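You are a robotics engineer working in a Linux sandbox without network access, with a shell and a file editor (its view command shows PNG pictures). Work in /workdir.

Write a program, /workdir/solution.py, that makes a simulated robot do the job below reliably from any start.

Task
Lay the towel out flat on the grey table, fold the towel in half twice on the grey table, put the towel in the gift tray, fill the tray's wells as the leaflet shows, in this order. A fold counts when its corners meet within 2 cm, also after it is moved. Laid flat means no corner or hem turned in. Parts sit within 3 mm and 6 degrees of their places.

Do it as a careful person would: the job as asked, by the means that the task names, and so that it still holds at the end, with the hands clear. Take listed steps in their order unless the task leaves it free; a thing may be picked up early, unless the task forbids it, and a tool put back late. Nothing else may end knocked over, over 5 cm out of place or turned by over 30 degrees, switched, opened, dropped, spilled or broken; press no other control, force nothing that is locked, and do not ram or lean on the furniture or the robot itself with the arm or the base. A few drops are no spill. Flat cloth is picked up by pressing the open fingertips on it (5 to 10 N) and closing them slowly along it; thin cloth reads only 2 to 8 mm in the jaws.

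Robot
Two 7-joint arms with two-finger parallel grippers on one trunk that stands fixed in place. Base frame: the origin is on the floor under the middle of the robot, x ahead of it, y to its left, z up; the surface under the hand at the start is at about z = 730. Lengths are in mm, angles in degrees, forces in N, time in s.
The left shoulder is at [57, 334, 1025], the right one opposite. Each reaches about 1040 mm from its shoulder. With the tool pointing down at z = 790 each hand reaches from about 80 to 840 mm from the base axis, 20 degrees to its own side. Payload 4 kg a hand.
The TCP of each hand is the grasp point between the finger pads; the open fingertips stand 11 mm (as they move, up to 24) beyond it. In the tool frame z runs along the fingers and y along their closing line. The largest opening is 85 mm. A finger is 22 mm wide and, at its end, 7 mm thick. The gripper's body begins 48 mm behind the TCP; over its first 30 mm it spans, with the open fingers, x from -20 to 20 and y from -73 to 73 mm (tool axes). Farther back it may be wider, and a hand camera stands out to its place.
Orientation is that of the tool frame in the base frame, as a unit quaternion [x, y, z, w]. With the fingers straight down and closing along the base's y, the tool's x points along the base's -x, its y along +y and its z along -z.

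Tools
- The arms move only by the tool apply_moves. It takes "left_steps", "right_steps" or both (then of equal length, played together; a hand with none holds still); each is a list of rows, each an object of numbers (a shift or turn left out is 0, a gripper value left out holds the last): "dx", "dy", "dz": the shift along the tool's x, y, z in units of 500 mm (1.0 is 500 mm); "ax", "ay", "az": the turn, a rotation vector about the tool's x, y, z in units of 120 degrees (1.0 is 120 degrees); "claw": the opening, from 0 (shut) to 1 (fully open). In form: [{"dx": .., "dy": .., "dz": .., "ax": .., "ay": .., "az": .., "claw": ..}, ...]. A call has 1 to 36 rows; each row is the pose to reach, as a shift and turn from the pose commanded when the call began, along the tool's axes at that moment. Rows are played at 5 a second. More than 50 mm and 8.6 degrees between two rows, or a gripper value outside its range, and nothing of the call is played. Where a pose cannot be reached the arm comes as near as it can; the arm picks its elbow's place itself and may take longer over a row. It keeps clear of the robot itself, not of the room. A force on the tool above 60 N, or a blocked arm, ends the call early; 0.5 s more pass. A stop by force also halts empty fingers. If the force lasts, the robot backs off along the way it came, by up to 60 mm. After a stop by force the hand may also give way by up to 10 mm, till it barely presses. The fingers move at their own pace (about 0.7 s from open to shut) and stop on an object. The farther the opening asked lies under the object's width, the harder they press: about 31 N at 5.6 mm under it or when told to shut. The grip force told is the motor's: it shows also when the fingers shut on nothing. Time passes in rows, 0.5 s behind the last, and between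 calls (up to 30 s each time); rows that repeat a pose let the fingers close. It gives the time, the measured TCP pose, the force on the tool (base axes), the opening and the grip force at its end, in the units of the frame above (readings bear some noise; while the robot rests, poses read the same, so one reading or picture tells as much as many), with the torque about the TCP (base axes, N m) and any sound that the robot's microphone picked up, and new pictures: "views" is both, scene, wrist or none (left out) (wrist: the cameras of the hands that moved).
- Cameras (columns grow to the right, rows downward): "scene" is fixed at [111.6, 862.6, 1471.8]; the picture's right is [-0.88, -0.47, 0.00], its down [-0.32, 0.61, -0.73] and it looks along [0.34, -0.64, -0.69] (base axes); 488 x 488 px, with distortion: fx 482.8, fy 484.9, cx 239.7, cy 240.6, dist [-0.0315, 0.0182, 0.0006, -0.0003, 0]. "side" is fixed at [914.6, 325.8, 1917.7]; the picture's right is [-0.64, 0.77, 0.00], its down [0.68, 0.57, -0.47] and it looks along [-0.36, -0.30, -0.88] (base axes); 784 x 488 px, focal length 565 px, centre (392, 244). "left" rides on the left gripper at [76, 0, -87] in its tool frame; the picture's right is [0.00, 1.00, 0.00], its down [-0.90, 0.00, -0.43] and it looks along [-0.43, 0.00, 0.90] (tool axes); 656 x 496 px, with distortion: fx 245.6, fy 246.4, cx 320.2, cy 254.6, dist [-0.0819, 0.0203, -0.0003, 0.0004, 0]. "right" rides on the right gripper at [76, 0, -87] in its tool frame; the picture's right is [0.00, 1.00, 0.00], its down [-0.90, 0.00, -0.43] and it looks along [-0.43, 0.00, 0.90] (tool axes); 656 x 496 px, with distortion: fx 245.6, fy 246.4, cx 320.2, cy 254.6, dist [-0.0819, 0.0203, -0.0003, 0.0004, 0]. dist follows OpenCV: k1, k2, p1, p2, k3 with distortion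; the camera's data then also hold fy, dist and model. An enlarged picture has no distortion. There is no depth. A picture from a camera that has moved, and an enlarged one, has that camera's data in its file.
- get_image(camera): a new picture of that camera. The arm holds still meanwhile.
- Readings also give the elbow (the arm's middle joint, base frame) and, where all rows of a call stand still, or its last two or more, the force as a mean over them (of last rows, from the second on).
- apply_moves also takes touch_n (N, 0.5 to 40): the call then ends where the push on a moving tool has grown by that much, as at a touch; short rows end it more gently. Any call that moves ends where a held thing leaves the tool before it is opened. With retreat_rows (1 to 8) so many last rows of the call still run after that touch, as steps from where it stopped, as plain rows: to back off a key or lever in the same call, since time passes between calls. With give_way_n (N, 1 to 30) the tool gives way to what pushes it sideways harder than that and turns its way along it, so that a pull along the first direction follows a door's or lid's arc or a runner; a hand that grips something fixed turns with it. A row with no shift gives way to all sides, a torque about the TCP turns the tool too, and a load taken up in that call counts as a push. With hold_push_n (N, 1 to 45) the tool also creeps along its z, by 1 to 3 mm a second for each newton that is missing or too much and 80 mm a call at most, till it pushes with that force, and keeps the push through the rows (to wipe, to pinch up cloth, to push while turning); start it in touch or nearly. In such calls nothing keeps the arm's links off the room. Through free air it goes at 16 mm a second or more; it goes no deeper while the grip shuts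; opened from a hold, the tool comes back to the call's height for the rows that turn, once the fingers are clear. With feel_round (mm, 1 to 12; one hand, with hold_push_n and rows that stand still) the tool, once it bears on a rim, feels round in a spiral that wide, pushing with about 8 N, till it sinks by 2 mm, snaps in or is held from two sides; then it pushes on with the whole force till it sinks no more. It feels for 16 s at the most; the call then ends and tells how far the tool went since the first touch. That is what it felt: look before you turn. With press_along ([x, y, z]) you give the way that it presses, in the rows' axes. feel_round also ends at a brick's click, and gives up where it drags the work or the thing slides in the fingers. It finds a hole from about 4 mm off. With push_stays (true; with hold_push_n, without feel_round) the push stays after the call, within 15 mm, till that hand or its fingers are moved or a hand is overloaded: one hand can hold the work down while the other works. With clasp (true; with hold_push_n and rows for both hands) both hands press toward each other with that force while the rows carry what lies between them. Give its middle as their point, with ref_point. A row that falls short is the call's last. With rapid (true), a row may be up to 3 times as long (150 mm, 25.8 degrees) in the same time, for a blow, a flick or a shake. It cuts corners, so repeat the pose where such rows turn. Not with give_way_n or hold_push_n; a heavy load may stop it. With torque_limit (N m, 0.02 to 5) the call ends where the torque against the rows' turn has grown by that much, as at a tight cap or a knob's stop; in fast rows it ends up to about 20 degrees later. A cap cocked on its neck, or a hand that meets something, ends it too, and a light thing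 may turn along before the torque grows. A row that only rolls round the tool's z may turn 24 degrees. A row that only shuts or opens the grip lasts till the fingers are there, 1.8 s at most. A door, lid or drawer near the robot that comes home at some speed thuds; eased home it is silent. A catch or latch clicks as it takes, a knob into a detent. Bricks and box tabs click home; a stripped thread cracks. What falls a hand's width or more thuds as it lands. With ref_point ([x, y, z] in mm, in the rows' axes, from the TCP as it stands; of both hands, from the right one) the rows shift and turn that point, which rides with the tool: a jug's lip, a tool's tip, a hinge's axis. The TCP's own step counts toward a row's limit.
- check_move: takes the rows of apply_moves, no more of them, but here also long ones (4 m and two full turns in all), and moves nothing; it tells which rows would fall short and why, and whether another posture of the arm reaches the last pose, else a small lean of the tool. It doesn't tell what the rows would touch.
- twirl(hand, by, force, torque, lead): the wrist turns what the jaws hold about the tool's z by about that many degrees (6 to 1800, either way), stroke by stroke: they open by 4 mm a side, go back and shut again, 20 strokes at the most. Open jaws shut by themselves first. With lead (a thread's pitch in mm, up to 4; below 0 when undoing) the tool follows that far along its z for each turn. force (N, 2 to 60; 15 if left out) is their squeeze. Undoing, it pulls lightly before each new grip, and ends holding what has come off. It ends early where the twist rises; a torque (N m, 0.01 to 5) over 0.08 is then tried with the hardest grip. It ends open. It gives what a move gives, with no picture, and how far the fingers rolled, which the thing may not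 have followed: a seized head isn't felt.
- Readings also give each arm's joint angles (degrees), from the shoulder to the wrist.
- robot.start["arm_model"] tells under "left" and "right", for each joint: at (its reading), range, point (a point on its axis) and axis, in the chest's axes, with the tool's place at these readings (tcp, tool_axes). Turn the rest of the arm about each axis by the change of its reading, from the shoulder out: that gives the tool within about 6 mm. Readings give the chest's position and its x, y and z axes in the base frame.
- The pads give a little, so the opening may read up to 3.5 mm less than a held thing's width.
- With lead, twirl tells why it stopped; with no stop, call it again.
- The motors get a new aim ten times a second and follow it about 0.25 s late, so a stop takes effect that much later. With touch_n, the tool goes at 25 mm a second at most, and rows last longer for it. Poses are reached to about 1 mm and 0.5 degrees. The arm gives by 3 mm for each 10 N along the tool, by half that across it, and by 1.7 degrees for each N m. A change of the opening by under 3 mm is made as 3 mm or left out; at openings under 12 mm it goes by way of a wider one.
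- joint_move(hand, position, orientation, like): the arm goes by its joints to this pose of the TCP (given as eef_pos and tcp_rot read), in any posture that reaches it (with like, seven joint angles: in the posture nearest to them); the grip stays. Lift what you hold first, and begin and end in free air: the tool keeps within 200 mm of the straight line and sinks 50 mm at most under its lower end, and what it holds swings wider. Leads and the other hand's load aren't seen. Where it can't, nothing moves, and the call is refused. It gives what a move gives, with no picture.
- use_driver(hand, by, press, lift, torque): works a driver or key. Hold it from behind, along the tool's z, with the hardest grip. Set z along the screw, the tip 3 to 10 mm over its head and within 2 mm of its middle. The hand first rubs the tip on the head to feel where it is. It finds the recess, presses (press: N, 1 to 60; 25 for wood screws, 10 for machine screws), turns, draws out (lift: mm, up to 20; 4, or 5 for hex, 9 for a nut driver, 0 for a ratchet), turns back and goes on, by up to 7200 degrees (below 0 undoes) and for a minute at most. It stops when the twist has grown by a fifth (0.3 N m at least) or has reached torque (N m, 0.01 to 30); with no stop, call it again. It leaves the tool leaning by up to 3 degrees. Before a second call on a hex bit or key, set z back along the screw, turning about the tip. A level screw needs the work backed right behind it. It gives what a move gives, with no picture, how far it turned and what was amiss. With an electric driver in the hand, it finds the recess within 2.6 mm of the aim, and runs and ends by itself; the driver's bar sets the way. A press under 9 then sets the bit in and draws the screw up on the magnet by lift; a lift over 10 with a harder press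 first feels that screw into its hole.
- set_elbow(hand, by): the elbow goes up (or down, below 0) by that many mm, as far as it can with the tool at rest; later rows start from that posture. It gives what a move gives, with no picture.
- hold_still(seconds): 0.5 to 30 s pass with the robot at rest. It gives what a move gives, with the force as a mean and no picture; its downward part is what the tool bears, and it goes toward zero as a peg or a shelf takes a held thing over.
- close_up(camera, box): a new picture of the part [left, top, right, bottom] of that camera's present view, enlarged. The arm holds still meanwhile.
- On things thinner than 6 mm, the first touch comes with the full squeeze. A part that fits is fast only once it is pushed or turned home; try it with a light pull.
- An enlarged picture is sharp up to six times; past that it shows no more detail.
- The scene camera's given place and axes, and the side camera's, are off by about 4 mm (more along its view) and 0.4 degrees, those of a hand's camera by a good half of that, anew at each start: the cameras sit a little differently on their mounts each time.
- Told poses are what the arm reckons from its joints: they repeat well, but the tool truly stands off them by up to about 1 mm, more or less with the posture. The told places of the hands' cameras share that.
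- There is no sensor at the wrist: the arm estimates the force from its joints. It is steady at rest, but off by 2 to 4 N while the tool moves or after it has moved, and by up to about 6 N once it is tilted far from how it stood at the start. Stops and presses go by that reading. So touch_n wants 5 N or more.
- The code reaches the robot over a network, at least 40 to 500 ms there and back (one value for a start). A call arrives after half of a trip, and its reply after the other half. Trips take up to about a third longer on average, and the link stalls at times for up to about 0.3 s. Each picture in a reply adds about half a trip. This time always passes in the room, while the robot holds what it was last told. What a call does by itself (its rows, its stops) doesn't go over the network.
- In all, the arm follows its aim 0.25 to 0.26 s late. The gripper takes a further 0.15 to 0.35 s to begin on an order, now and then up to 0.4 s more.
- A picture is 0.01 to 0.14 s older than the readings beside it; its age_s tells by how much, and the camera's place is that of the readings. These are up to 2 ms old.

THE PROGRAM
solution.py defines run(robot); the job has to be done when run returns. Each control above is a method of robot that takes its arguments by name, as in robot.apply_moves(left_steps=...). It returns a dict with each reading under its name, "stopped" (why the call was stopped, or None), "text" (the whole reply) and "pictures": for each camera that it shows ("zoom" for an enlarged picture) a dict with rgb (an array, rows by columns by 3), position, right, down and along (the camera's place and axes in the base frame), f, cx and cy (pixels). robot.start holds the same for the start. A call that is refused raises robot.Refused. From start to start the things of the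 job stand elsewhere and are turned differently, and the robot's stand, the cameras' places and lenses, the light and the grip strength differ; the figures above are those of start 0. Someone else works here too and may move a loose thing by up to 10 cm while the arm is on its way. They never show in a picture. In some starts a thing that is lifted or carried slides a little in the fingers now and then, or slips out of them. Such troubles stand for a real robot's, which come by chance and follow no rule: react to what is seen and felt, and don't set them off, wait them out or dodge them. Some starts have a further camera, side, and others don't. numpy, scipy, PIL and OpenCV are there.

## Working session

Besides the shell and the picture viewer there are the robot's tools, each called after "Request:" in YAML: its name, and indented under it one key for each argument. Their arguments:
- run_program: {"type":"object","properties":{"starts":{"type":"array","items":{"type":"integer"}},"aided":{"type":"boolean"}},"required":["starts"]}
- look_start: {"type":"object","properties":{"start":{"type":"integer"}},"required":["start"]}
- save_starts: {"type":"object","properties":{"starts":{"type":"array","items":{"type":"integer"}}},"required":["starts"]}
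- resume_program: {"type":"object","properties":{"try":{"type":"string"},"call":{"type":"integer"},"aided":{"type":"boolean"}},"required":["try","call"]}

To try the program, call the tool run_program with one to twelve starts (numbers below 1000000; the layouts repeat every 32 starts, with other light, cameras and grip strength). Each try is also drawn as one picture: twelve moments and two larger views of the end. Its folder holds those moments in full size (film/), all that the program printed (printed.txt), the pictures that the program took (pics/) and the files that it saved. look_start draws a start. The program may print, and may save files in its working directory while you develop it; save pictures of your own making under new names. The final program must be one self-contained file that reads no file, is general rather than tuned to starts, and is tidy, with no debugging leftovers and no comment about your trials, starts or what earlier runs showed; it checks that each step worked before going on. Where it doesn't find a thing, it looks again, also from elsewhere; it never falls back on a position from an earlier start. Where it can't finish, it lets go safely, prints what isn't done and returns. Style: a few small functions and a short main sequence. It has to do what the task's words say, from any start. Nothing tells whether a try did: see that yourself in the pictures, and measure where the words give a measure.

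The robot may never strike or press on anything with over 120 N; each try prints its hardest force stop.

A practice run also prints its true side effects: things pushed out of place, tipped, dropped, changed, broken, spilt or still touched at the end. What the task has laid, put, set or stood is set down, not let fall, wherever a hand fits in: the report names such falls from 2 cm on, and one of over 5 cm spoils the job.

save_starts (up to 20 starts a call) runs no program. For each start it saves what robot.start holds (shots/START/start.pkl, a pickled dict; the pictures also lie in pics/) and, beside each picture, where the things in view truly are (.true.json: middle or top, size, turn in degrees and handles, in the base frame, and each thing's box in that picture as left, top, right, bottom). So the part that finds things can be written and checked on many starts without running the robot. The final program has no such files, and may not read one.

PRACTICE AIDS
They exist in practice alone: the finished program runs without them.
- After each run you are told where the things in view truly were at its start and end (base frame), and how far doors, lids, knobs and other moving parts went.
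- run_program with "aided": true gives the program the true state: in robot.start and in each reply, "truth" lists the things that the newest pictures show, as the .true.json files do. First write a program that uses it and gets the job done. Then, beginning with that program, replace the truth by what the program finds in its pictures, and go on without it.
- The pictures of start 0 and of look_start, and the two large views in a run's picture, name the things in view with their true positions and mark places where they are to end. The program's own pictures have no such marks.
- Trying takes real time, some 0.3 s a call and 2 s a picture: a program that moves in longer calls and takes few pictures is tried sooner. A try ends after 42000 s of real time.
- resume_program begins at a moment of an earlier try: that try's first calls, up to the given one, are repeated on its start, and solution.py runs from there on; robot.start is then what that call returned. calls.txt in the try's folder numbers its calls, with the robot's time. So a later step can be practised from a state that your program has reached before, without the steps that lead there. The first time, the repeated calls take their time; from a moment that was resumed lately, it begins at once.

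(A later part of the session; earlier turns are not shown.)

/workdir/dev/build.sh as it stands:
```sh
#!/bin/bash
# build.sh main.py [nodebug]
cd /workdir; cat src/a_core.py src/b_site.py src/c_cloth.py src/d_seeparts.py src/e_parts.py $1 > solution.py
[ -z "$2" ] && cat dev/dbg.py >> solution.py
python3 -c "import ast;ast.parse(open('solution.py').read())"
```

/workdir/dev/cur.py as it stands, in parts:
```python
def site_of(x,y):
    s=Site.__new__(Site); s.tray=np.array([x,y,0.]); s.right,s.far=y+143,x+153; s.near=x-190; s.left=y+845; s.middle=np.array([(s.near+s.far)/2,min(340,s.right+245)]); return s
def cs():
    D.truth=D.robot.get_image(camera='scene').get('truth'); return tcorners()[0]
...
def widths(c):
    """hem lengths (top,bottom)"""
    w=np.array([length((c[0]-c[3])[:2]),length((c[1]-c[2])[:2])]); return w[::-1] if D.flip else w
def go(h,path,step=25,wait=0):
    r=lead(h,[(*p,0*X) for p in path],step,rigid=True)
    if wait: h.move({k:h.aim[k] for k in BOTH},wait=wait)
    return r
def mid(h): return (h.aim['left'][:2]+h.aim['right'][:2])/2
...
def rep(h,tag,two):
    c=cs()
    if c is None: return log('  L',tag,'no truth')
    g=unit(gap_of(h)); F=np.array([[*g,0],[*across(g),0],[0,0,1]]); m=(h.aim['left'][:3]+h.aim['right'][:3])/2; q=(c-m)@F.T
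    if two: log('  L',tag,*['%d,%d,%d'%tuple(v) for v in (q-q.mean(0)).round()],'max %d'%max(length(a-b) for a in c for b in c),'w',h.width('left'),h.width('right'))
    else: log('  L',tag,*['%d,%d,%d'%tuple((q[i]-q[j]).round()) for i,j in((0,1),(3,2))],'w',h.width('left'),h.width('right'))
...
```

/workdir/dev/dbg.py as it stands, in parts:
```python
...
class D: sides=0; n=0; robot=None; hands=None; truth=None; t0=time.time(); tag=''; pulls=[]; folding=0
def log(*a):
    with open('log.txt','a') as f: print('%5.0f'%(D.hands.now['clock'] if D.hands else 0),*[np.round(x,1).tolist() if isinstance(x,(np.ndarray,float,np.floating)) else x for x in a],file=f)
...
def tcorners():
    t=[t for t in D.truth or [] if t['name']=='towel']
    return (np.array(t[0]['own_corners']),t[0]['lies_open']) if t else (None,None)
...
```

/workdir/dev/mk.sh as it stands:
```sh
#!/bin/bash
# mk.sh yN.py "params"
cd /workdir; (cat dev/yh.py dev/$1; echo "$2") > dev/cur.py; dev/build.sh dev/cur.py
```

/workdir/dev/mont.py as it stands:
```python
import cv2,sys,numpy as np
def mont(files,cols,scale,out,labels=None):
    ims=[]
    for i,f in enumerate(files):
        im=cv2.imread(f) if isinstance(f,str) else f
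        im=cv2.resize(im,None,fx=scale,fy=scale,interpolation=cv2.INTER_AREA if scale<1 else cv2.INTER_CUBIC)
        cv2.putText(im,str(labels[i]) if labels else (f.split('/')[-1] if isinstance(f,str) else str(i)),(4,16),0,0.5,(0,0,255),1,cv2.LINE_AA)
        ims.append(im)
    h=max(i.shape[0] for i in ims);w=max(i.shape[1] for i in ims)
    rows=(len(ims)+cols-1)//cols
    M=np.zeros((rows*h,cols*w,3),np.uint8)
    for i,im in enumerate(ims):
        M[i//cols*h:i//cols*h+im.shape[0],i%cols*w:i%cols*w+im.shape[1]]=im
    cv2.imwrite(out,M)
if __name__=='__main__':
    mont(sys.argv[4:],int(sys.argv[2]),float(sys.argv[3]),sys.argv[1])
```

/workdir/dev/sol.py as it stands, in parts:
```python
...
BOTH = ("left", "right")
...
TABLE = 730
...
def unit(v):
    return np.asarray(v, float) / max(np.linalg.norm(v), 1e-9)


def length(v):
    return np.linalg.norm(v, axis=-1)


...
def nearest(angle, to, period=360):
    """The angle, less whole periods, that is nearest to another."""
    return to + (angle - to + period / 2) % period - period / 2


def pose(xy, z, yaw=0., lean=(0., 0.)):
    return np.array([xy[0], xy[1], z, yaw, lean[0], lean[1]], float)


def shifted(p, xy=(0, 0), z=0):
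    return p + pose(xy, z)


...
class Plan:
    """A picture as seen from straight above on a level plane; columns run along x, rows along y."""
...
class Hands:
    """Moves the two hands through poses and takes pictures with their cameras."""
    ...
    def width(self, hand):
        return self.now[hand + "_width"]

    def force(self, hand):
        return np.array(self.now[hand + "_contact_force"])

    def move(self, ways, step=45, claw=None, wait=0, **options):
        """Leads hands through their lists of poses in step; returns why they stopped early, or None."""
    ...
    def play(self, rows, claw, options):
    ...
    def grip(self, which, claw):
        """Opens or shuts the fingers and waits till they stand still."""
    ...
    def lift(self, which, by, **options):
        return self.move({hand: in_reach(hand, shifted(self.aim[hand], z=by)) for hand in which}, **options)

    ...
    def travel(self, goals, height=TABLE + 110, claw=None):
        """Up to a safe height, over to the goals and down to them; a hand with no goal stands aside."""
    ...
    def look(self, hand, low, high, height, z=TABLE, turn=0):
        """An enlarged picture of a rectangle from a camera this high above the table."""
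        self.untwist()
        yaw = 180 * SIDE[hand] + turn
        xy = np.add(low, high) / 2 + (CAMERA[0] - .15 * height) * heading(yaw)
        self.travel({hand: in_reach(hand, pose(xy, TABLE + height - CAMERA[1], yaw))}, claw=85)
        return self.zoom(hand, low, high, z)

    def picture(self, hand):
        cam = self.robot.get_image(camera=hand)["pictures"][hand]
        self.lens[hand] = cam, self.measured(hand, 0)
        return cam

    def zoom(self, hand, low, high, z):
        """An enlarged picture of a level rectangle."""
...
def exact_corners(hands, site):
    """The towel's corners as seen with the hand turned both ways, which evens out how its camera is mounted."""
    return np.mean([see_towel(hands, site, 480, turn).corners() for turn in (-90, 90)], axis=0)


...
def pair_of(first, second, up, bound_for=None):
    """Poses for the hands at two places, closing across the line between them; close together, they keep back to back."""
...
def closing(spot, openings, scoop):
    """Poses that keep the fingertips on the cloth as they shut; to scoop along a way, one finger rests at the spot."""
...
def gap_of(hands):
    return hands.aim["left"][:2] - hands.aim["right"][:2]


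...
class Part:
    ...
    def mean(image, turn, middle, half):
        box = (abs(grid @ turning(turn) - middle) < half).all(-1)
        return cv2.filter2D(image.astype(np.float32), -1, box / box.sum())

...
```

Request:
resume_program:
  try: "050_start6"
  call: 89
  aided: true

```text
start 6: the program ran to its end; ended at 312 s after 39 calls; force stops 0; side effects: none; picture: runs/058_start6/film.png
truly, at the start (base frame, mm): towel middle [497.0, -68.0, 756.0], its own corners [[511.0, 44.0, 731.0], [452.0, -47.0, 731.0], [393.0, -111.0, 743.0], [596.0, -40.0, 731.0]], 21% lying open; grey table top [565.0, -45.0, 730.0], turned -90.0 degrees; gift tray top [425.0, -349.0, 735.0], turned -90.0 degrees; cedar block middle [326.0, 319.0, 752.0], turned -8.0 degrees; cedar block middle [380.0, 304.0, 752.0], turned 8.0 degrees; soap bar middle [298.0, 372.0, 752.0], turned 112.0 degrees; teal mending spool middle [658.0, 248.0, 753.0], turned 84.0 degrees; yellow mending spool middle [512.0, 356.0, 753.0], turned -8.0 degrees; cream mending spool middle [717.0, 111.0, 753.0], turned 107.0 degrees; gift tray leaflet middle [734.0, -264.0, 863.0], turned -79.0 degrees; gift tray middle [425.0, -375.0, 745.0], turned -90.0 degrees
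truly, at the end (base frame, mm): towel middle [403.0, -68.0, 738.0], its own corners [[270.0, -19.0, 733.0], [381.0, 49.0, 731.0], [371.0, -24.0, 731.0], [289.0, -12.0, 731.0]], 31% lying open; grey table top [565.0, -45.0, 730.0], turned -90.0 degrees; gift tray top [425.0, -349.0, 735.0], turned -90.0 degrees; cedar block middle [391.0, 387.0, 752.0], turned 3.0 degrees; cedar block middle [570.0, 417.0, 752.0], turned 23.0 degrees; soap bar middle [298.0, 372.0, 752.0], turned 112.0 degrees; teal mending spool middle [658.0, 248.0, 753.0], turned 84.0 degrees; yellow mending spool middle [512.0, 356.0, 753.0], turned -8.0 degrees; cream mending spool middle [717.0, 111.0, 753.0], turned 107.0 degrees; gift tray middle [425.0, -375.0, 745.0], turned -90.0 degrees; stretcher middle [480.0, -632.0, 747.0], turned 0.0 degrees; hand wheel middle [300.0, -660.0, 761.0], turned 90.0 degrees; gift tray leaflet middle [734.0, -264.0, 863.0], turned -79.0 degrees; loom beam middle [474.0, -690.0, 743.0], turned -90.0 degrees
```

```bash
cd /workdir; cat runs/058_start6/log.txt
```

```text
  207 s01_towel #3 share 1.00 sides [296, 409, 296, 420] blunt 8 open 0.99 
  215 s02_towel #5 share 1.01 sides [296, 407, 297, 415] blunt 5 open 0.99 
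  215   off -1.4 -2.0
  227   pinch l(548,25) lean 0 w 2.3 F 3 r(281,17) lean 0 w 3.2 F 8
  249   L laid1 6,6,2 11,4,5 w 36.4 36.4
  253 s03_towel #18 share 0.52 sides [205, 300, 204, 303] blunt 7 open 0.51 -6,6 4,-11
  282 T 48 -0.5 25 3 left hem 328.8 true [326.0, 332.0, 333.0, 329.0] F [8, 5] w 3.2 3.2 gather [57.0, 34.0]
  287   L hang2 36,-10,17 -29,-50,-12 -24,36,-12 16,24,8 max 88 w 2.9 3.2
  304   L laid 58,18,2 -53,-50,0 -43,22,0 39,10,0 max 130 w 35.6 36.4
  311 s06_towel #39 share 0.32 sides [203, 156, 136, 171] blunt 1 open 0.31 max 130
  311 END real 800
```

```bash
cd /workdir; dev/mk.sh y3.py "SITE=(425,-375);W=48;UP=(-.3,1);INSET=15;OFF=-2"
```

```text
(no output)
```

Request:
resume_program:
  try: "050_start6"
  call: 127
  aided: true

```text
start 6: the program ran to its end; ended at 371 s after 22 calls; force stops 0; side effects: none; picture: runs/059_start6/film.png
truly, at the start (base frame, mm): towel middle [497.0, -68.0, 756.0], its own corners [[511.0, 44.0, 731.0], [452.0, -47.0, 731.0], [393.0, -111.0, 743.0], [596.0, -40.0, 731.0]], 21% lying open; grey table top [565.0, -45.0, 730.0], turned -90.0 degrees; gift tray top [425.0, -349.0, 735.0], turned -90.0 degrees; cedar block middle [326.0, 319.0, 752.0], turned -8.0 degrees; cedar block middle [380.0, 304.0, 752.0], turned 8.0 degrees; soap bar middle [298.0, 372.0, 752.0], turned 112.0 degrees; teal mending spool middle [658.0, 248.0, 753.0], turned 84.0 degrees; yellow mending spool middle [512.0, 356.0, 753.0], turned -8.0 degrees; cream mending spool middle [717.0, 111.0, 753.0], turned 107.0 degrees; gift tray leaflet middle [734.0, -264.0, 863.0], turned -79.0 degrees; gift tray middle [425.0, -375.0, 745.0], turned -90.0 degrees
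truly, at the end (base frame, mm): towel middle [409.0, -70.0, 737.0], its own corners [[284.0, -13.0, 732.0], [397.0, 54.0, 731.0], [407.0, 35.0, 731.0], [287.0, -35.0, 731.0]], 34% lying open; grey table top [565.0, -45.0, 730.0], turned -90.0 degrees; gift tray top [425.0, -349.0, 735.0], turned -90.0 degrees; cedar block middle [391.0, 387.0, 752.0], turned 3.0 degrees; cedar block middle [570.0, 417.0, 752.0], turned 23.0 degrees; soap bar middle [298.0, 372.0, 752.0], turned 112.0 degrees; teal mending spool middle [658.0, 248.0, 753.0], turned 84.0 degrees; yellow mending spool middle [512.0, 356.0, 753.0], turned -8.0 degrees; cream mending spool middle [717.0, 111.0, 753.0], turned 107.0 degrees; gift tray leaflet middle [734.0, -264.0, 863.0], turned -79.0 degrees; gift tray middle [425.0, -375.0, 745.0], turned -90.0 degrees
```

```bash
cd /workdir; cat runs/059_start6/log.txt; dev/mk.sh y3.py "SITE=(425,-375);W=36;UP=(1,1);INSET=15;OFF=-2"
```

```text
  350 T 48 (-0.3, 1) 15 left F [6, 6] w 9.2 7.9 gather [38.0, 38.0]
  355   L hang2 35,-14,7 -37,-13,-12 -32,1,-16 34,27,22 max 88 w 9.2 2.9
  371   L laid 60,23,1 -53,-44,0 -63,-25,0 57,45,0 max 141 w 36.0 36.7
  371 END real 174
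```

Request:
resume_program:
  try: "050_start6"
  call: 127
  aided: true

```text
start 6: the program ran to its end; ended at 369 s after 21 calls; force stops 0; side effects: none; picture: runs/060_start6/film.png
truly, at the start (base frame, mm): towel middle [497.0, -68.0, 756.0], its own corners [[511.0, 44.0, 731.0], [452.0, -47.0, 731.0], [393.0, -111.0, 743.0], [596.0, -40.0, 731.0]], 21% lying open; grey table top [565.0, -45.0, 730.0], turned -90.0 degrees; gift tray top [425.0, -349.0, 735.0], turned -90.0 degrees; cedar block middle [326.0, 319.0, 752.0], turned -8.0 degrees; cedar block middle [380.0, 304.0, 752.0], turned 8.0 degrees; soap bar middle [298.0, 372.0, 752.0], turned 112.0 degrees; teal mending spool middle [658.0, 248.0, 753.0], turned 84.0 degrees; yellow mending spool middle [512.0, 356.0, 753.0], turned -8.0 degrees; cream mending spool middle [717.0, 111.0, 753.0], turned 107.0 degrees; gift tray leaflet middle [734.0, -264.0, 863.0], turned -79.0 degrees; gift tray middle [425.0, -375.0, 745.0], turned -90.0 degrees
truly, at the end (base frame, mm): towel middle [422.0, -54.0, 738.0], its own corners [[291.0, 4.0, 734.0], [450.0, 79.0, 731.0], [407.0, -50.0, 731.0], [304.0, 3.0, 731.0]], 34% lying open; grey table top [565.0, -45.0, 730.0], turned -90.0 degrees; gift tray top [425.0, -349.0, 735.0], turned -90.0 degrees; cedar block middle [391.0, 387.0, 752.0], turned 3.0 degrees; cedar block middle [570.0, 417.0, 752.0], turned 23.0 degrees; soap bar middle [298.0, 372.0, 752.0], turned 112.0 degrees; teal mending spool middle [658.0, 248.0, 753.0], turned 84.0 degrees; yellow mending spool middle [512.0, 356.0, 753.0], turned -8.0 degrees; cream mending spool middle [717.0, 111.0, 753.0], turned 107.0 degrees; gift tray leaflet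 middle [734.0, -264.0, 863.0], turned -79.0 degrees; gift tray middle [425.0, -375.0, 745.0], turned -90.0 degrees
```

```bash
cd /workdir; cat runs/060_start6/log.txt
```

```text
  348 T 36 (1, 1) 15 left F [4, 6] w 2.0 2.3 gather [30.0, 20.0]
  353   L hang2 40,-26,5 -54,-88,-6 -18,78,-6 32,36,6 max 170 w 1.6 2.3
  368   L laid 72,5,2 -87,-70,-1 -44,59,-1 59,6,-1 max 175 w 36.0 36.0
  368 END real 142
```

```bash
cd /workdir; cat > dev/y5.py <<'EOF'
def run(robot):
    h=Hands(robot); site=site_of(425,-375); c=cs(); D.flip=False; h.picture('left')
    p=pose((330+INSET,-51.5+OFF),TABLE+UP,0); o=np.linspace(W,0,W//4+1); way=list(closing(p,o,0*X))
    h.travel({'left':shifted(way[0],z=45)},claw=W); h.move({'left':[shifted(way[0],z=u) for u in(22,8,3,0)]},step=25,wait=2)
    ims=[]
    def pic():
        cam=h.zoom('left',np.array([318,-85]),np.array([345,-18]),TABLE+8); im=cam['rgb'][...,::-1].copy()
        cv2.putText(im,'%.1f F%.0f'%(h.width('left'),h.force('left')[2]),(5,30),0,1,(0,0,255),2); ims.append(cv2.resize(im,(420,318)))
    pic(); n=len(o)
    for a,b in((1,n-8),(n-8,n-6),(n-6,n-4),(n-4,n-2),(n-2,n)):
        h.play({'left':way[a:b]},o[a:b],{}); pic()
    h.grip(['left'],0); pic(); log('gather',widths(c)-widths(cs()))
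    for z in(4,12): h.lift(['left'],z); pic()
    cv2.imwrite('m.jpg',np.vstack([np.hstack(ims[k:k+3]) for k in(0,3,6)]))
EOF
dev/mk.sh y5.py "W=48;UP=-.3;INSET=15;OFF=0"
```

```text
(no output)
```

Request:
resume_program:
  try: "050_start6"
  call: 127
  aided: true

```text
start 6: the program ran to its end; ended at 350 s after 23 calls; force stops 0; side effects: guest towel is still touched; picture: runs/061_start6/film.png
truly, at the start (base frame, mm): towel middle [497.0, -68.0, 756.0], its own corners [[511.0, 44.0, 731.0], [452.0, -47.0, 731.0], [393.0, -111.0, 743.0], [596.0, -40.0, 731.0]], 21% lying open; grey table top [565.0, -45.0, 730.0], turned -90.0 degrees; gift tray top [425.0, -349.0, 735.0], turned -90.0 degrees; cedar block middle [326.0, 319.0, 752.0], turned -8.0 degrees; cedar block middle [380.0, 304.0, 752.0], turned 8.0 degrees; soap bar middle [298.0, 372.0, 752.0], turned 112.0 degrees; teal mending spool middle [658.0, 248.0, 753.0], turned 84.0 degrees; yellow mending spool middle [512.0, 356.0, 753.0], turned -8.0 degrees; cream mending spool middle [717.0, 111.0, 753.0], turned 107.0 degrees; gift tray leaflet middle [734.0, -264.0, 863.0], turned -79.0 degrees; gift tray middle [425.0, -375.0, 745.0], turned -90.0 degrees
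truly, at the end (base frame, mm): towel middle [422.0, -49.0, 735.0], its own corners [[313.0, 78.0, 735.0], [318.0, 76.0, 731.0], [319.0, -180.0, 731.0], [319.0, -168.0, 736.0]], 47% lying open; grey table top [565.0, -45.0, 730.0], turned -90.0 degrees; gift tray top [425.0, -349.0, 735.0], turned -90.0 degrees; cedar block middle [391.0, 387.0, 752.0], turned 3.0 degrees; cedar block middle [570.0, 417.0, 752.0], turned 23.0 degrees; soap bar middle [298.0, 372.0, 752.0], turned 112.0 degrees; teal mending spool middle [658.0, 248.0, 753.0], turned 84.0 degrees; yellow mending spool middle [512.0, 356.0, 753.0], turned -8.0 degrees; cream mending spool middle [717.0, 111.0, 753.0], turned 107.0 degrees; gift tray middle [425.0, -375.0, 745.0], turned -90.0 degrees; hand wheel middle [300.0, -660.0, 761.0], turned 90.0 degrees; stretcher middle [480.0, -632.0, 747.0], turned 0.0 degrees; loom beam middle [474.0, -690.0, 743.0], turned -90.0 degrees; thumb nut middle [300.0, -730.0, 736.0], turned -90.0 degrees; cross rail middle [480.0, -748.0, 736.0], turned 0.0 degrees; gift tray leaflet middle [734.0, -264.0, 863.0], turned -79.0 degrees
```

```bash
cd /workdir; cat runs/061_start6/log.txt
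```

```text
  344 gather [43.9, 41.0]
  349 END real 73
```

View /workdir/runs/061_start6/m.jpg

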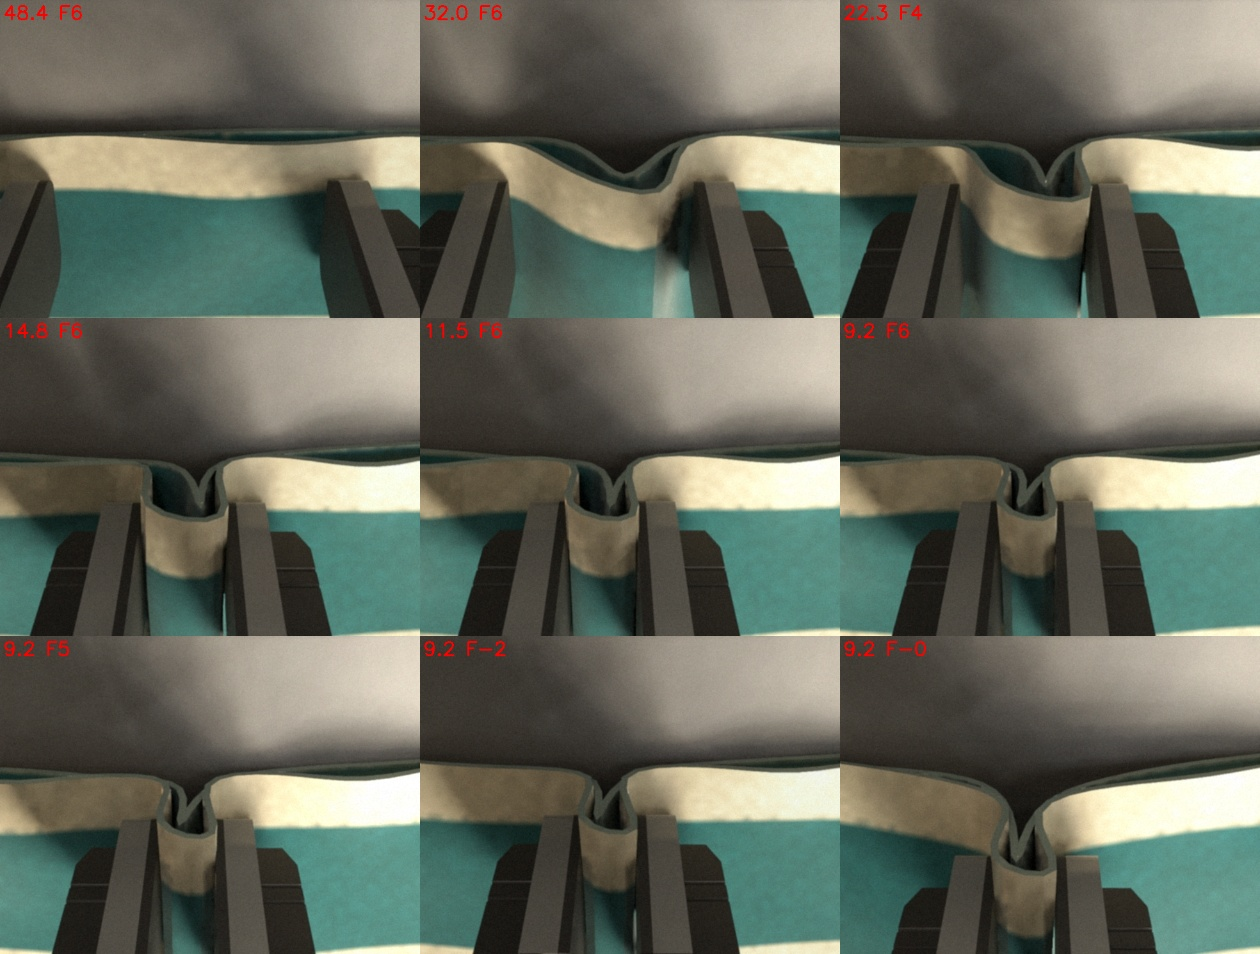

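```bash
cd /workdir; sed -i 's/cv2.resize(im,(420,318))/cv2.resize(im[:440,60:600],(270,220))/' dev/y5.py; dev/mk.sh y5.py "W=48;UP=1;INSET=12;OFF=6"
```

```text
(no output)
```

Request:
resume_program:
  try: "050_start6"
  call: 127
  aided: true

```text
start 6: the program ran to its end; ended at 348 s after 22 calls; force stops 0; side effects: guest towel is still touched; picture: runs/062_start6/film.png
truly, at the start (base frame, mm): towel middle [497.0, -68.0, 756.0], its own corners [[511.0, 44.0, 731.0], [452.0, -47.0, 731.0], [393.0, -111.0, 743.0], [596.0, -40.0, 731.0]], 21% lying open; grey table top [565.0, -45.0, 730.0], turned -90.0 degrees; gift tray top [425.0, -349.0, 735.0], turned -90.0 degrees; cedar block middle [326.0, 319.0, 752.0], turned -8.0 degrees; cedar block middle [380.0, 304.0, 752.0], turned 8.0 degrees; soap bar middle [298.0, 372.0, 752.0], turned 112.0 degrees; teal mending spool middle [658.0, 248.0, 753.0], turned 84.0 degrees; yellow mending spool middle [512.0, 356.0, 753.0], turned -8.0 degrees; cream mending spool middle [717.0, 111.0, 753.0], turned 107.0 degrees; gift tray leaflet middle [734.0, -264.0, 863.0], turned -79.0 degrees; gift tray middle [425.0, -375.0, 745.0], turned -90.0 degrees
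truly, at the end (base frame, mm): towel middle [423.0, -49.0, 734.0], its own corners [[314.0, 82.0, 735.0], [321.0, 82.0, 731.0], [322.0, -188.0, 731.0], [321.0, -173.0, 737.0]], 48% lying open; grey table top [565.0, -45.0, 730.0], turned -90.0 degrees; gift tray top [425.0, -349.0, 735.0], turned -90.0 degrees; cedar block middle [391.0, 387.0, 752.0], turned 3.0 degrees; cedar block middle [570.0, 417.0, 752.0], turned 23.0 degrees; soap bar middle [298.0, 372.0, 752.0], turned 112.0 degrees; teal mending spool middle [658.0, 248.0, 753.0], turned 84.0 degrees; yellow mending spool middle [512.0, 356.0, 753.0], turned -8.0 degrees; cream mending spool middle [717.0, 111.0, 753.0], turned 107.0 degrees; gift tray middle [425.0, -375.0, 745.0], turned -90.0 degrees; hand wheel middle [300.0, -660.0, 761.0], turned 90.0 degrees; stretcher middle [480.0, -632.0, 747.0], turned 0.0 degrees; loom beam middle [474.0, -690.0, 743.0], turned -90.0 degrees; thumb nut middle [300.0, -730.0, 736.0], turned -90.0 degrees; cross rail middle [480.0, -748.0, 736.0], turned 0.0 degrees; gift tray leaflet middle [734.0, -264.0, 863.0], turned -79.0 degrees
```

```bash
cd /workdir; dev/mk.sh y5.py "W=60;UP=0;INSET=12;OFF=3"
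```

```text
(no output)
```

Request:
resume_program:
  try: "050_start6"
  call: 127
  aided: true

```text
start 6: the program ran to its end; ended at 349 s after 22 calls; force stops 0; side effects: guest towel is still touched; picture: runs/063_start6/film.png
truly, at the start (base frame, mm): towel middle [497.0, -68.0, 756.0], its own corners [[511.0, 44.0, 731.0], [452.0, -47.0, 731.0], [393.0, -111.0, 743.0], [596.0, -40.0, 731.0]], 21% lying open; grey table top [565.0, -45.0, 730.0], turned -90.0 degrees; gift tray top [425.0, -349.0, 735.0], turned -90.0 degrees; cedar block middle [326.0, 319.0, 752.0], turned -8.0 degrees; cedar block middle [380.0, 304.0, 752.0], turned 8.0 degrees; soap bar middle [298.0, 372.0, 752.0], turned 112.0 degrees; teal mending spool middle [658.0, 248.0, 753.0], turned 84.0 degrees; yellow mending spool middle [512.0, 356.0, 753.0], turned -8.0 degrees; cream mending spool middle [717.0, 111.0, 753.0], turned 107.0 degrees; gift tray leaflet middle [734.0, -264.0, 863.0], turned -79.0 degrees; gift tray middle [425.0, -375.0, 745.0], turned -90.0 degrees
truly, at the end (base frame, mm): towel middle [414.0, -51.0, 735.0], its own corners [[299.0, 63.0, 735.0], [305.0, 60.0, 731.0], [318.0, -188.0, 731.0], [312.0, -159.0, 737.0]], 46% lying open; grey table top [565.0, -45.0, 730.0], turned -90.0 degrees; gift tray top [425.0, -349.0, 735.0], turned -90.0 degrees; cedar block middle [391.0, 387.0, 752.0], turned 3.0 degrees; cedar block middle [570.0, 417.0, 752.0], turned 23.0 degrees; soap bar middle [298.0, 372.0, 752.0], turned 112.0 degrees; teal mending spool middle [658.0, 248.0, 753.0], turned 84.0 degrees; yellow mending spool middle [512.0, 356.0, 753.0], turned -8.0 degrees; cream mending spool middle [717.0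, 111.0, 753.0], turned 107.0 degrees; gift tray middle [425.0, -375.0, 745.0], turned -90.0 degrees; hand wheel middle [300.0, -660.0, 761.0], turned 90.0 degrees; stretcher middle [480.0, -632.0, 747.0], turned 0.0 degrees; loom beam middle [474.0, -690.0, 743.0], turned -90.0 degrees; thumb nut middle [300.0, -730.0, 736.0], turned -90.0 degrees; cross rail middle [480.0, -748.0, 736.0], turned 0.0 degrees; gift tray leaflet middle [734.0, -264.0, 863.0], turned -79.0 degrees
```

```bash
cd /workdir; cat runs/06[23]_start6/log.txt; python3 dev/mont.py dev/m.png 2 0.9 runs/06[23]_start6/m.jpg
```

```text
  343 gather [39.9, 29.0]
  347 END real 128
  343 gather [67.6, 49.7]
  348 END real 113
```

View /workdir/dev/m.png

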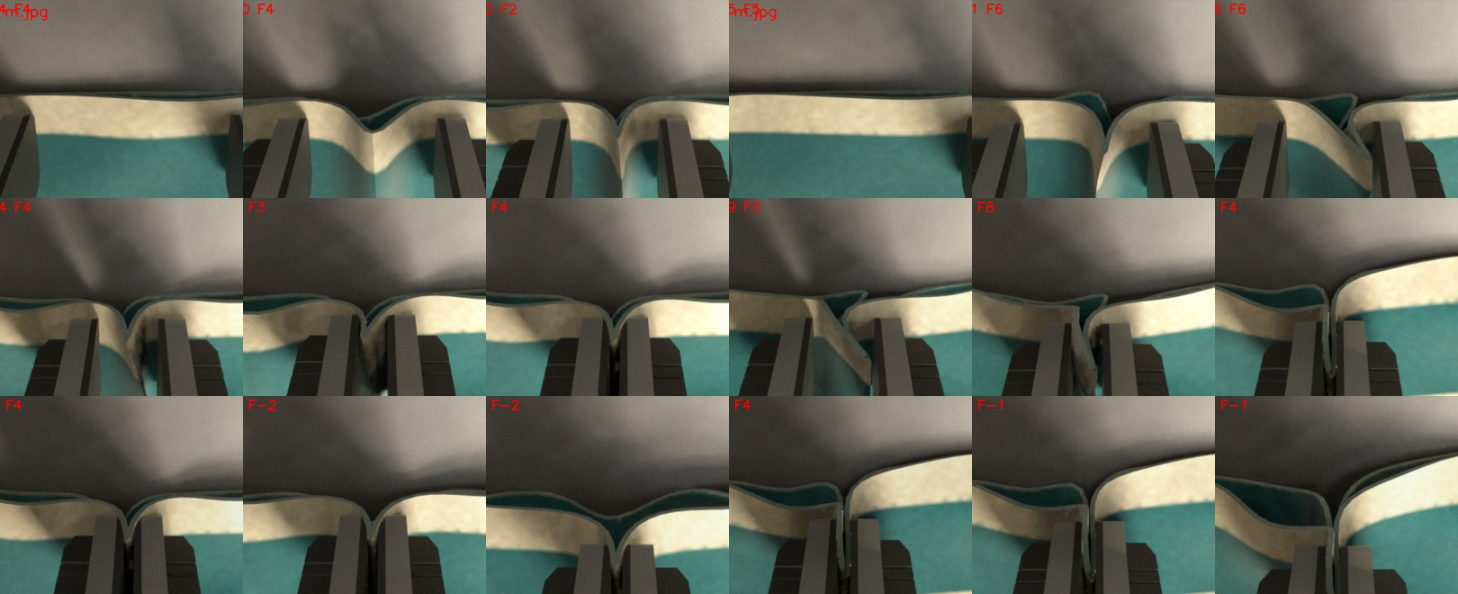

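```bash
cd /workdir; cat > dev/y6.py <<'EOF'
def gather(h,spots,a,b,first):
    o=np.linspace(a,b,int(a-b)//4+1); ways={k:list(closing(p,o,0*X)) for k,p in spots.items()}
    if first: h.travel({k:shifted(w[0],z=45) for k,w in ways.items()},claw=a)
    else: h.lift(spots,6); h.move({k:h.aim[k] for k in spots},claw=a,wait=2)
    h.move({k:[shifted(w[0],z=u) for u in((22,8,3,0) if first else (3,0))] for k,w in ways.items()},step=25,wait=2)
    if not first: pic(h)
    h.play({k:w[1:] for k,w in ways.items()},o[1:],{})
def pic(h):
    p=h.aim[D.near][:2]; cam=h.zoom(D.near,p-(22,36),p+(8,36),h.aim[D.near][2]+10); im=cv2.resize(cam['rgb'][...,::-1],(290,220))
    cv2.putText(im,'%.1f %.1f'%(h.width('left'),h.width('right')),(5,20),0,.6,(0,0,255),2); D.ims.append(im); cv2.imwrite('m.jpg',np.hstack(D.ims))
def run(robot):
    h=Hands(robot); site=site_of(*SITE); D.ims=[]; D.folding=1
    q=exact_corners(h,site); c=tcorners()[0]; D.flip=c[[0,3],2].mean()<c[[1,2],2].mean(); ends=(q[[0,1]]+q[[3,2]])/2+OFF*Y; u=unit(ends[1]-ends[0])
    sp=pair_of(ends[0]+INSET*u,ends[1]-14*u,UP); D.near=min(sp,key=lambda k:sp[k][0]); sp[D.near][3]=nearest(sp[D.near][3],0,180)
    if D.near not in h.lens: h.picture(D.near)
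    for k,(a,b) in enumerate(STAGES):
        if k==len(STAGES)-1 and k==0: gather(h,sp,a,40,1); pic(h); o=np.arange(36,-1,-4); h.play({n:list(closing(p,o,0*X)) for n,p in sp.items()},o,{})
        else: gather(h,sp,a,b,k==0)
        if b==0: h.grip(sp,0)
        pic(h)
    c1=cs(); log('T',STAGES,UP,INSET,OFF,'w',h.width('left'),h.width('right'),'gather',(widths(c)-widths(c1)).round())
    gap=gap_of(h); m=mid(h); gap=X*np.sign(gap[0])*length(gap); d=DROP
    go(h,[(m,70,gap),(m,d+27,gap)],wait=3); rep(h,'hang2',1); pic(h)
    goal=np.array([site.near+150,site.right+95])
    P=[(goal+Y*b,up,gap) for b,up in[(d+160,d+12),(d+60,d-20),(d*.55,d*.55),(20,25),(0,9)]]
    go(h,[P[0]],wait=10); go(h,P[1:],18)
    shares=np.array([.25,.5,.75,1,1,1]); h.play({k:[shifted(h.aim[k],-SLIP*t*Y) for t in shares] for k in BOTH},4+2*SLIP*shares,{}); h.lift(BOTH,70,step=20); rep(h,'laid',1)
SITE=(425,-375);UP=0;INSET=12;OFF=0;DROP=108;SLIP=30
EOF
dev/mk.sh y6.py "STAGES=[(84,0)]"
```

```text
(no output)
```

Request:
resume_program:
  try: "050_start6"
  call: 127
  aided: true

```text
start 6: the program ran to its end; ended at 375 s after 25 calls; force stops 0; side effects: none; picture: runs/064_start6/film.png
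truly, at the start (base frame, mm): towel middle [497.0, -68.0, 756.0], its own corners [[511.0, 44.0, 731.0], [452.0, -47.0, 731.0], [393.0, -111.0, 743.0], [596.0, -40.0, 731.0]], 21% lying open; grey table top [565.0, -45.0, 730.0], turned -90.0 degrees; gift tray top [425.0, -349.0, 735.0], turned -90.0 degrees; cedar block middle [326.0, 319.0, 752.0], turned -8.0 degrees; cedar block middle [380.0, 304.0, 752.0], turned 8.0 degrees; soap bar middle [298.0, 372.0, 752.0], turned 112.0 degrees; teal mending spool middle [658.0, 248.0, 753.0], turned 84.0 degrees; yellow mending spool middle [512.0, 356.0, 753.0], turned -8.0 degrees; cream mending spool middle [717.0, 111.0, 753.0], turned 107.0 degrees; gift tray leaflet middle [734.0, -264.0, 863.0], turned -79.0 degrees; gift tray middle [425.0, -375.0, 745.0], turned -90.0 degrees
truly, at the end (base frame, mm): towel middle [387.0, -101.0, 735.0], its own corners [[285.0, -20.0, 735.0], [291.0, -22.0, 731.0], [296.0, -25.0, 731.0], [291.0, -52.0, 731.0]], 27% lying open; grey table top [565.0, -45.0, 730.0], turned -90.0 degrees; gift tray top [425.0, -349.0, 735.0], turned -90.0 degrees; cedar block middle [391.0, 387.0, 752.0], turned 3.0 degrees; cedar block middle [570.0, 417.0, 752.0], turned 23.0 degrees; soap bar middle [298.0, 372.0, 752.0], turned 112.0 degrees; teal mending spool middle [658.0, 248.0, 753.0], turned 84.0 degrees; yellow mending spool middle [512.0, 356.0, 753.0], turned -8.0 degrees; cream mending spool middle [717.0, 111.0, 753.0], turned 107.0 degrees; gift tray leaflet middle [734.0, -264.0, 863.0], turned -79.0 degrees; gift tray middle [425.0, -375.0, 745.0], turned -90.0 degrees
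```

```bash
cd /workdir; dev/mk.sh y6.py "STAGES=[(44,20),(64,0)]"
```

```text
(no output)
```

Request:
resume_program:
  try: "050_start6"
  call: 127
  aided: true

```text
start 6: the program ran to its end; ended at 381 s after 29 calls; force stops 0; side effects: none; picture: runs/065_start6/film.png
truly, at the start (base frame, mm): towel middle [497.0, -68.0, 756.0], its own corners [[511.0, 44.0, 731.0], [452.0, -47.0, 731.0], [393.0, -111.0, 743.0], [596.0, -40.0, 731.0]], 21% lying open; grey table top [565.0, -45.0, 730.0], turned -90.0 degrees; gift tray top [425.0, -349.0, 735.0], turned -90.0 degrees; cedar block middle [326.0, 319.0, 752.0], turned -8.0 degrees; cedar block middle [380.0, 304.0, 752.0], turned 8.0 degrees; soap bar middle [298.0, 372.0, 752.0], turned 112.0 degrees; teal mending spool middle [658.0, 248.0, 753.0], turned 84.0 degrees; yellow mending spool middle [512.0, 356.0, 753.0], turned -8.0 degrees; cream mending spool middle [717.0, 111.0, 753.0], turned 107.0 degrees; gift tray leaflet middle [734.0, -264.0, 863.0], turned -79.0 degrees; gift tray middle [425.0, -375.0, 745.0], turned -90.0 degrees
truly, at the end (base frame, mm): towel middle [404.0, -85.0, 738.0], its own corners [[285.0, -19.0, 731.0], [392.0, 40.0, 731.0], [359.0, -20.0, 731.0], [291.0, -44.0, 731.0]], 32% lying open; grey table top [565.0, -45.0, 730.0], turned -90.0 degrees; gift tray top [425.0, -349.0, 735.0], turned -90.0 degrees; cedar block middle [391.0, 387.0, 752.0], turned 3.0 degrees; cedar block middle [570.0, 417.0, 752.0], turned 23.0 degrees; soap bar middle [298.0, 372.0, 752.0], turned 112.0 degrees; teal mending spool middle [658.0, 248.0, 753.0], turned 84.0 degrees; yellow mending spool middle [512.0, 356.0, 753.0], turned -8.0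 degrees; cream mending spool middle [717.0, 111.0, 753.0], turned 107.0 degrees; gift tray leaflet middle [734.0, -264.0, 863.0], turned -79.0 degrees; gift tray middle [425.0, -375.0, 745.0], turned -90.0 degrees
```

```bash
cd /workdir; cat > dev/rows.py <<'EOF'
import sys,cv2,numpy as np
ims=[cv2.imread(f) for f in sys.argv[1:]]; W=max(i.shape[1] for i in ims)
cv2.imwrite('/workdir/dev/m.png',np.vstack([np.pad(i,((0,2),(0,W-i.shape[1]),(0,0))) for i in ims]))
EOF
cat runs/06[45]_start6/log.txt | grep -v END; python3 dev/rows.py runs/06[45]_start6/m.jpg
```

```text
  353 T [(84, 0)] 0 12 0 w 9.2 7.9 gather [74.0, 70.0]
  358   L hang2 6,-22,-4 -2,5,-1 -4,7,-7 0,11,13 max 37 w 8.8 3.6
  374   L laid 6,-10,3 0,-8,-1 -5,-5,-1 0,22,-1 max 32 w 64.4 64.4
  359 T [(44, 20), (64, 0)] 0 12 0 w 8.8 5.9 gather [75.0, 70.0]
  364   L hang2 36,-11,4 -44,-55,-12 -22,53,-12 28,12,20 max 110 w 8.8 5.6
  380   L laid 47,8,0 -60,-51,0 -27,9,0 41,33,0 max 131 w 64.1 64.4
```

View /workdir/dev/m.png

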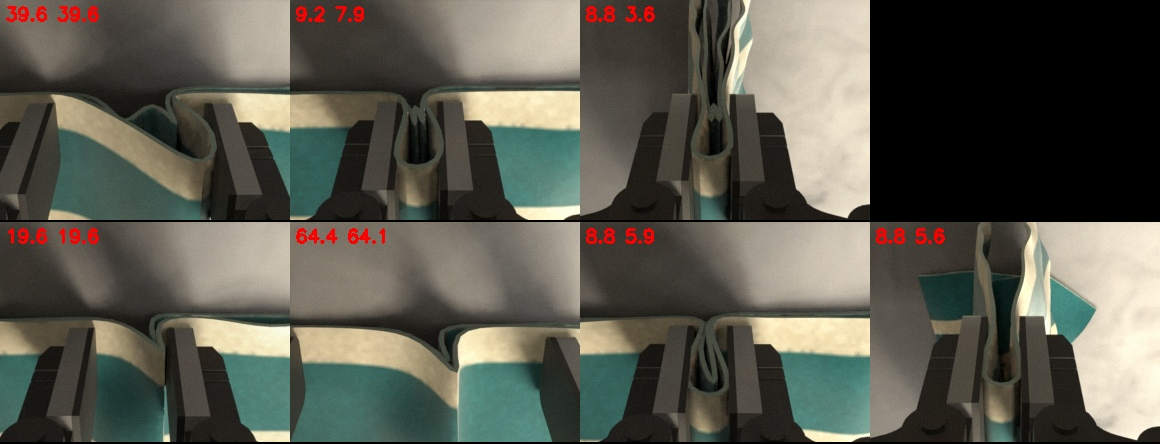

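```bash
cd /workdir; cat > dev/v2.py <<'EOF'
import glob,pickle,numpy as np
L=lambda v:np.linalg.norm(v)
last=None
for f in sorted(glob.glob('runs/0[345]*/s*_towel.pkl')):
    try: d=pickle.load(open(f,'rb'))
    except Exception: continue
    t=[t for t in d['truth'] or [] if t['name']=='towel']
    if not t or t[0]['lies_open']<.985: continue
    c=np.array(t[0]['own_corners'],float)
    if c[:,2].max()>736 or (last is not None and abs(c-last).max()<3): continue
    last=c; c=c[:,:2]; u=(c[1]-c[0]+c[2]-c[3])/2; v=(c[3]-c[0]+c[2]-c[1])/2
    print(f[5:-10],'%d %d %d %d'%(L(c[0]-c[1]),L(c[3]-c[2]),L(c[0]-c[3]),L(c[1]-c[2])),'shear %.1f'%np.degrees(np.arcsin(u@v/L(u)/L(v))),'up' if u[0]*v[1]-u[1]*v[0]>0 else 'dn',end=' | ')
EOF
python3 dev/v2.py
```

```text
034_start9/s48 411 408 292 288 shear 1.0 dn | 049_start11/s15 406 417 293 295 shear -0.0 dn | 049_start15/s31 395 415 296 280 shear 2.7 up | 049_start2/s16 414 412 295 295 shear -0.3 dn | 050_start0/s11 403 413 294 294 shear 1.4 dn | 050_start13/s26 412 407 294 292 shear 0.9 dn | 050_start15/s21 414 410 294 294 shear 1.0 up | 050_start6/s13 407 412 295 296 shear 2.2 dn | 
```

```bash
cd /workdir; cat > dev/y7.py <<'EOF'
def run(robot):
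    h=Hands(robot); ims=[]
    def view():
        lo,hi=np.array([305,-215]),np.array([385,115]); P=Plan(h.look('left',lo,hi,260),lo,hi,733,2.5); im=P.rgb.transpose(1,0,2)[...,::-1].copy()
        im[int(25*2.5)::50,::6]=(0,0,255); ims.append(im); cv2.imwrite('m.jpg',np.vstack(ims))
    view()
    for y,up in TR:
        p=next(closing(pose((340,y),TABLE+up,0),[40],0*X))
        h.travel({'left':shifted(p,z=30)},TABLE+50,claw=40); h.move({'left':[shifted(p,z=u) for u in(8,3,0)]},wait=2); F=h.force('left')[2]
        h.move({'left':[shifted(p,20*X),shifted(p,20*X),shifted(p,20*X,30)]},step=4); log(y,up,F); view()
TR=[(-155,3.5),(-51,1.5),(50,-2)]
EOF
dev/mk.sh y7.py ""
```

```text
(no output)
```

Request:
resume_program:
  try: "050_start6"
  call: 127
  aided: true

```text
start 6: the program ran to its end; ended at 380 s after 18 calls; force stops 0; side effects: none; picture: runs/066_start6/film.png
truly, at the start (base frame, mm): towel middle [497.0, -68.0, 756.0], its own corners [[511.0, 44.0, 731.0], [452.0, -47.0, 731.0], [393.0, -111.0, 743.0], [596.0, -40.0, 731.0]], 21% lying open; grey table top [565.0, -45.0, 730.0], turned -90.0 degrees; gift tray top [425.0, -349.0, 735.0], turned -90.0 degrees; cedar block middle [326.0, 319.0, 752.0], turned -8.0 degrees; cedar block middle [380.0, 304.0, 752.0], turned 8.0 degrees; soap bar middle [298.0, 372.0, 752.0], turned 112.0 degrees; teal mending spool middle [658.0, 248.0, 753.0], turned 84.0 degrees; yellow mending spool middle [512.0, 356.0, 753.0], turned -8.0 degrees; cream mending spool middle [717.0, 111.0, 753.0], turned 107.0 degrees; gift tray leaflet middle [734.0, -264.0, 863.0], turned -79.0 degrees; gift tray middle [425.0, -375.0, 745.0], turned -90.0 degrees
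truly, at the end (base frame, mm): towel middle [444.0, -52.0, 733.0], its own corners [[351.0, 100.0, 734.0], [354.0, 96.0, 731.0], [338.0, -197.0, 731.0], [341.0, -190.0, 737.0]], 50% lying open; grey table top [565.0, -45.0, 730.0], turned -90.0 degrees; gift tray top [425.0, -349.0, 735.0], turned -90.0 degrees; cedar block middle [391.0, 387.0, 752.0], turned 3.0 degrees; cedar block middle [570.0, 417.0, 752.0], turned 23.0 degrees; soap bar middle [298.0, 372.0, 752.0], turned 112.0 degrees; teal mending spool middle [658.0, 248.0, 753.0], turned 84.0 degrees; yellow mending spool middle [512.0, 356.0, 753.0], turned -8.0 degrees; cream mending spool middle [717.0, 111.0, 753.0], turned 107.0 degrees; hand wheel middle [300.0, -660.0, 761.0], turned 90.0 degrees; stretcher middle [480.0, -632.0, 747.0], turned 0.0 degrees; loom beam middle [474.0, -690.0, 743.0], turned -90.0 degrees; gift tray middle [425.0, -375.0, 745.0], turned -90.0 degrees; thumb nut middle [300.0, -730.0, 736.0], turned -90.0 degrees; cross rail middle [480.0, -748.0, 736.0], turned 0.0 degrees; thumb nut middle [300.0, -790.0, 736.0], turned -90.0 degrees
```

```bash
cd /workdir; cat runs/066_start6/log.txt
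```

```text
  335 -155 3.5 0.2
  354 -51 1.5 1.8
  373 50 -2 9.8
  380 END real 63
```

View /workdir/runs/066_start6/m.jpg

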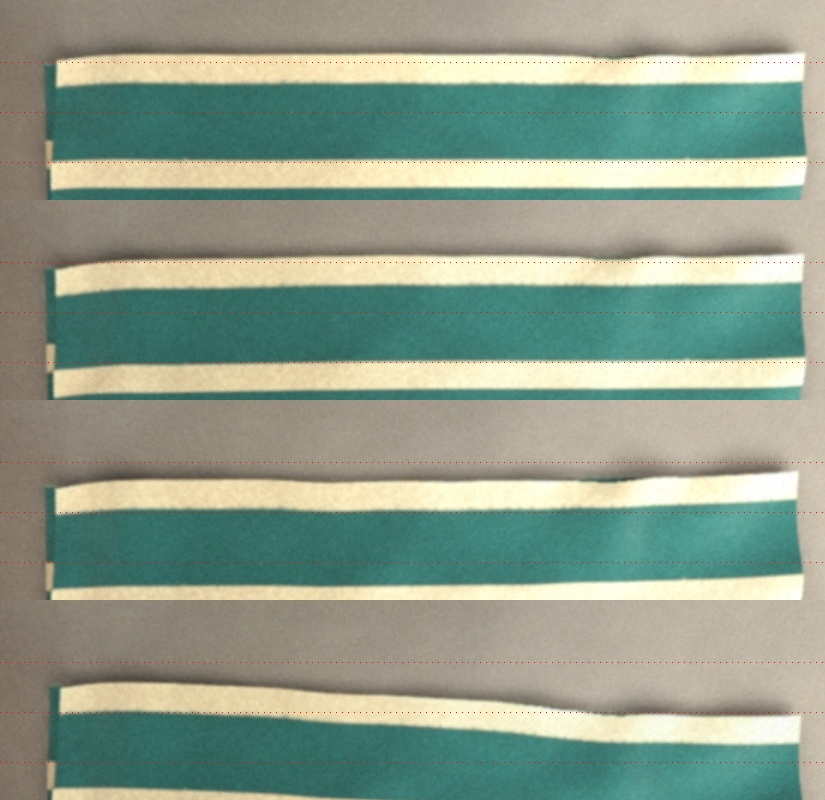

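```bash
cd /workdir; python3 - <<'EOF'
s=open('dev/y6.py').read()
a=s.index("    for k,(a,b) in enumerate(STAGES)"); b=s.index("    c1=cs()")
s=s[:a]+"""    gather(h,sp,W,G,1); pic(h); o=np.r_[G,G,np.arange(G-4,-1,-4)]
    sp={n:shifted(p,z=RISE) for n,p in sp.items()}; h.play({n:list(closing(p,o,0*X)) for n,p in sp.items()},o,{}); h.grip(sp,0); pic(h)
"""+s[b:].replace("STAGES,","W,G,RISE,").replace("DROP=108;SLIP=30","DROP=130;SLIP=18;W=44")
open('dev/y8.py','w').write(s)
EOF
dev/mk.sh y8.py "G=20;RISE=6;OFF=2;INSET=9"
```

```text
(no output)
```

Request:
resume_program:
  try: "050_start6"
  call: 127
  aided: true

```text
start 6: the program ran to its end; ended at 375 s after 25 calls; force stops 0; side effects: none; picture: runs/067_start6/film.png
truly, at the start (base frame, mm): towel middle [497.0, -68.0, 756.0], its own corners [[511.0, 44.0, 731.0], [452.0, -47.0, 731.0], [393.0, -111.0, 743.0], [596.0, -40.0, 731.0]], 21% lying open; grey table top [565.0, -45.0, 730.0], turned -90.0 degrees; gift tray top [425.0, -349.0, 735.0], turned -90.0 degrees; cedar block middle [326.0, 319.0, 752.0], turned -8.0 degrees; cedar block middle [380.0, 304.0, 752.0], turned 8.0 degrees; soap bar middle [298.0, 372.0, 752.0], turned 112.0 degrees; teal mending spool middle [658.0, 248.0, 753.0], turned 84.0 degrees; yellow mending spool middle [512.0, 356.0, 753.0], turned -8.0 degrees; cream mending spool middle [717.0, 111.0, 753.0], turned 107.0 degrees; gift tray leaflet middle [734.0, -264.0, 863.0], turned -79.0 degrees; gift tray middle [425.0, -375.0, 745.0], turned -90.0 degrees
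truly, at the end (base frame, mm): towel middle [410.0, -66.0, 738.0], its own corners [[286.0, -9.0, 734.0], [397.0, 53.0, 731.0], [371.0, -32.0, 731.0], [295.0, -13.0, 731.0]], 32% lying open; grey table top [565.0, -45.0, 730.0], turned -90.0 degrees; gift tray top [425.0, -349.0, 735.0], turned -90.0 degrees; cedar block middle [391.0, 387.0, 752.0], turned 3.0 degrees; cedar block middle [570.0, 417.0, 752.0], turned 23.0 degrees; soap bar middle [298.0, 372.0, 752.0], turned 112.0 degrees; teal mending spool middle [658.0, 248.0, 753.0], turned 84.0 degrees; yellow mending spool middle [512.0, 356.0, 753.0], turned -8.0 degrees; cream mending spool middle [717.0, 111.0, 753.0], turned 107.0 degrees; gift tray leaflet middle [734.0, -264.0, 863.0], turned -79.0 degrees; gift tray middle [425.0, -375.0, 745.0], turned -90.0 degrees
```

```bash
cd /workdir; dev/mk.sh y8.py "W=72;G=24;RISE=9;OFF=1;INSET=9;DROP=122"
```

```text
(no output)
```

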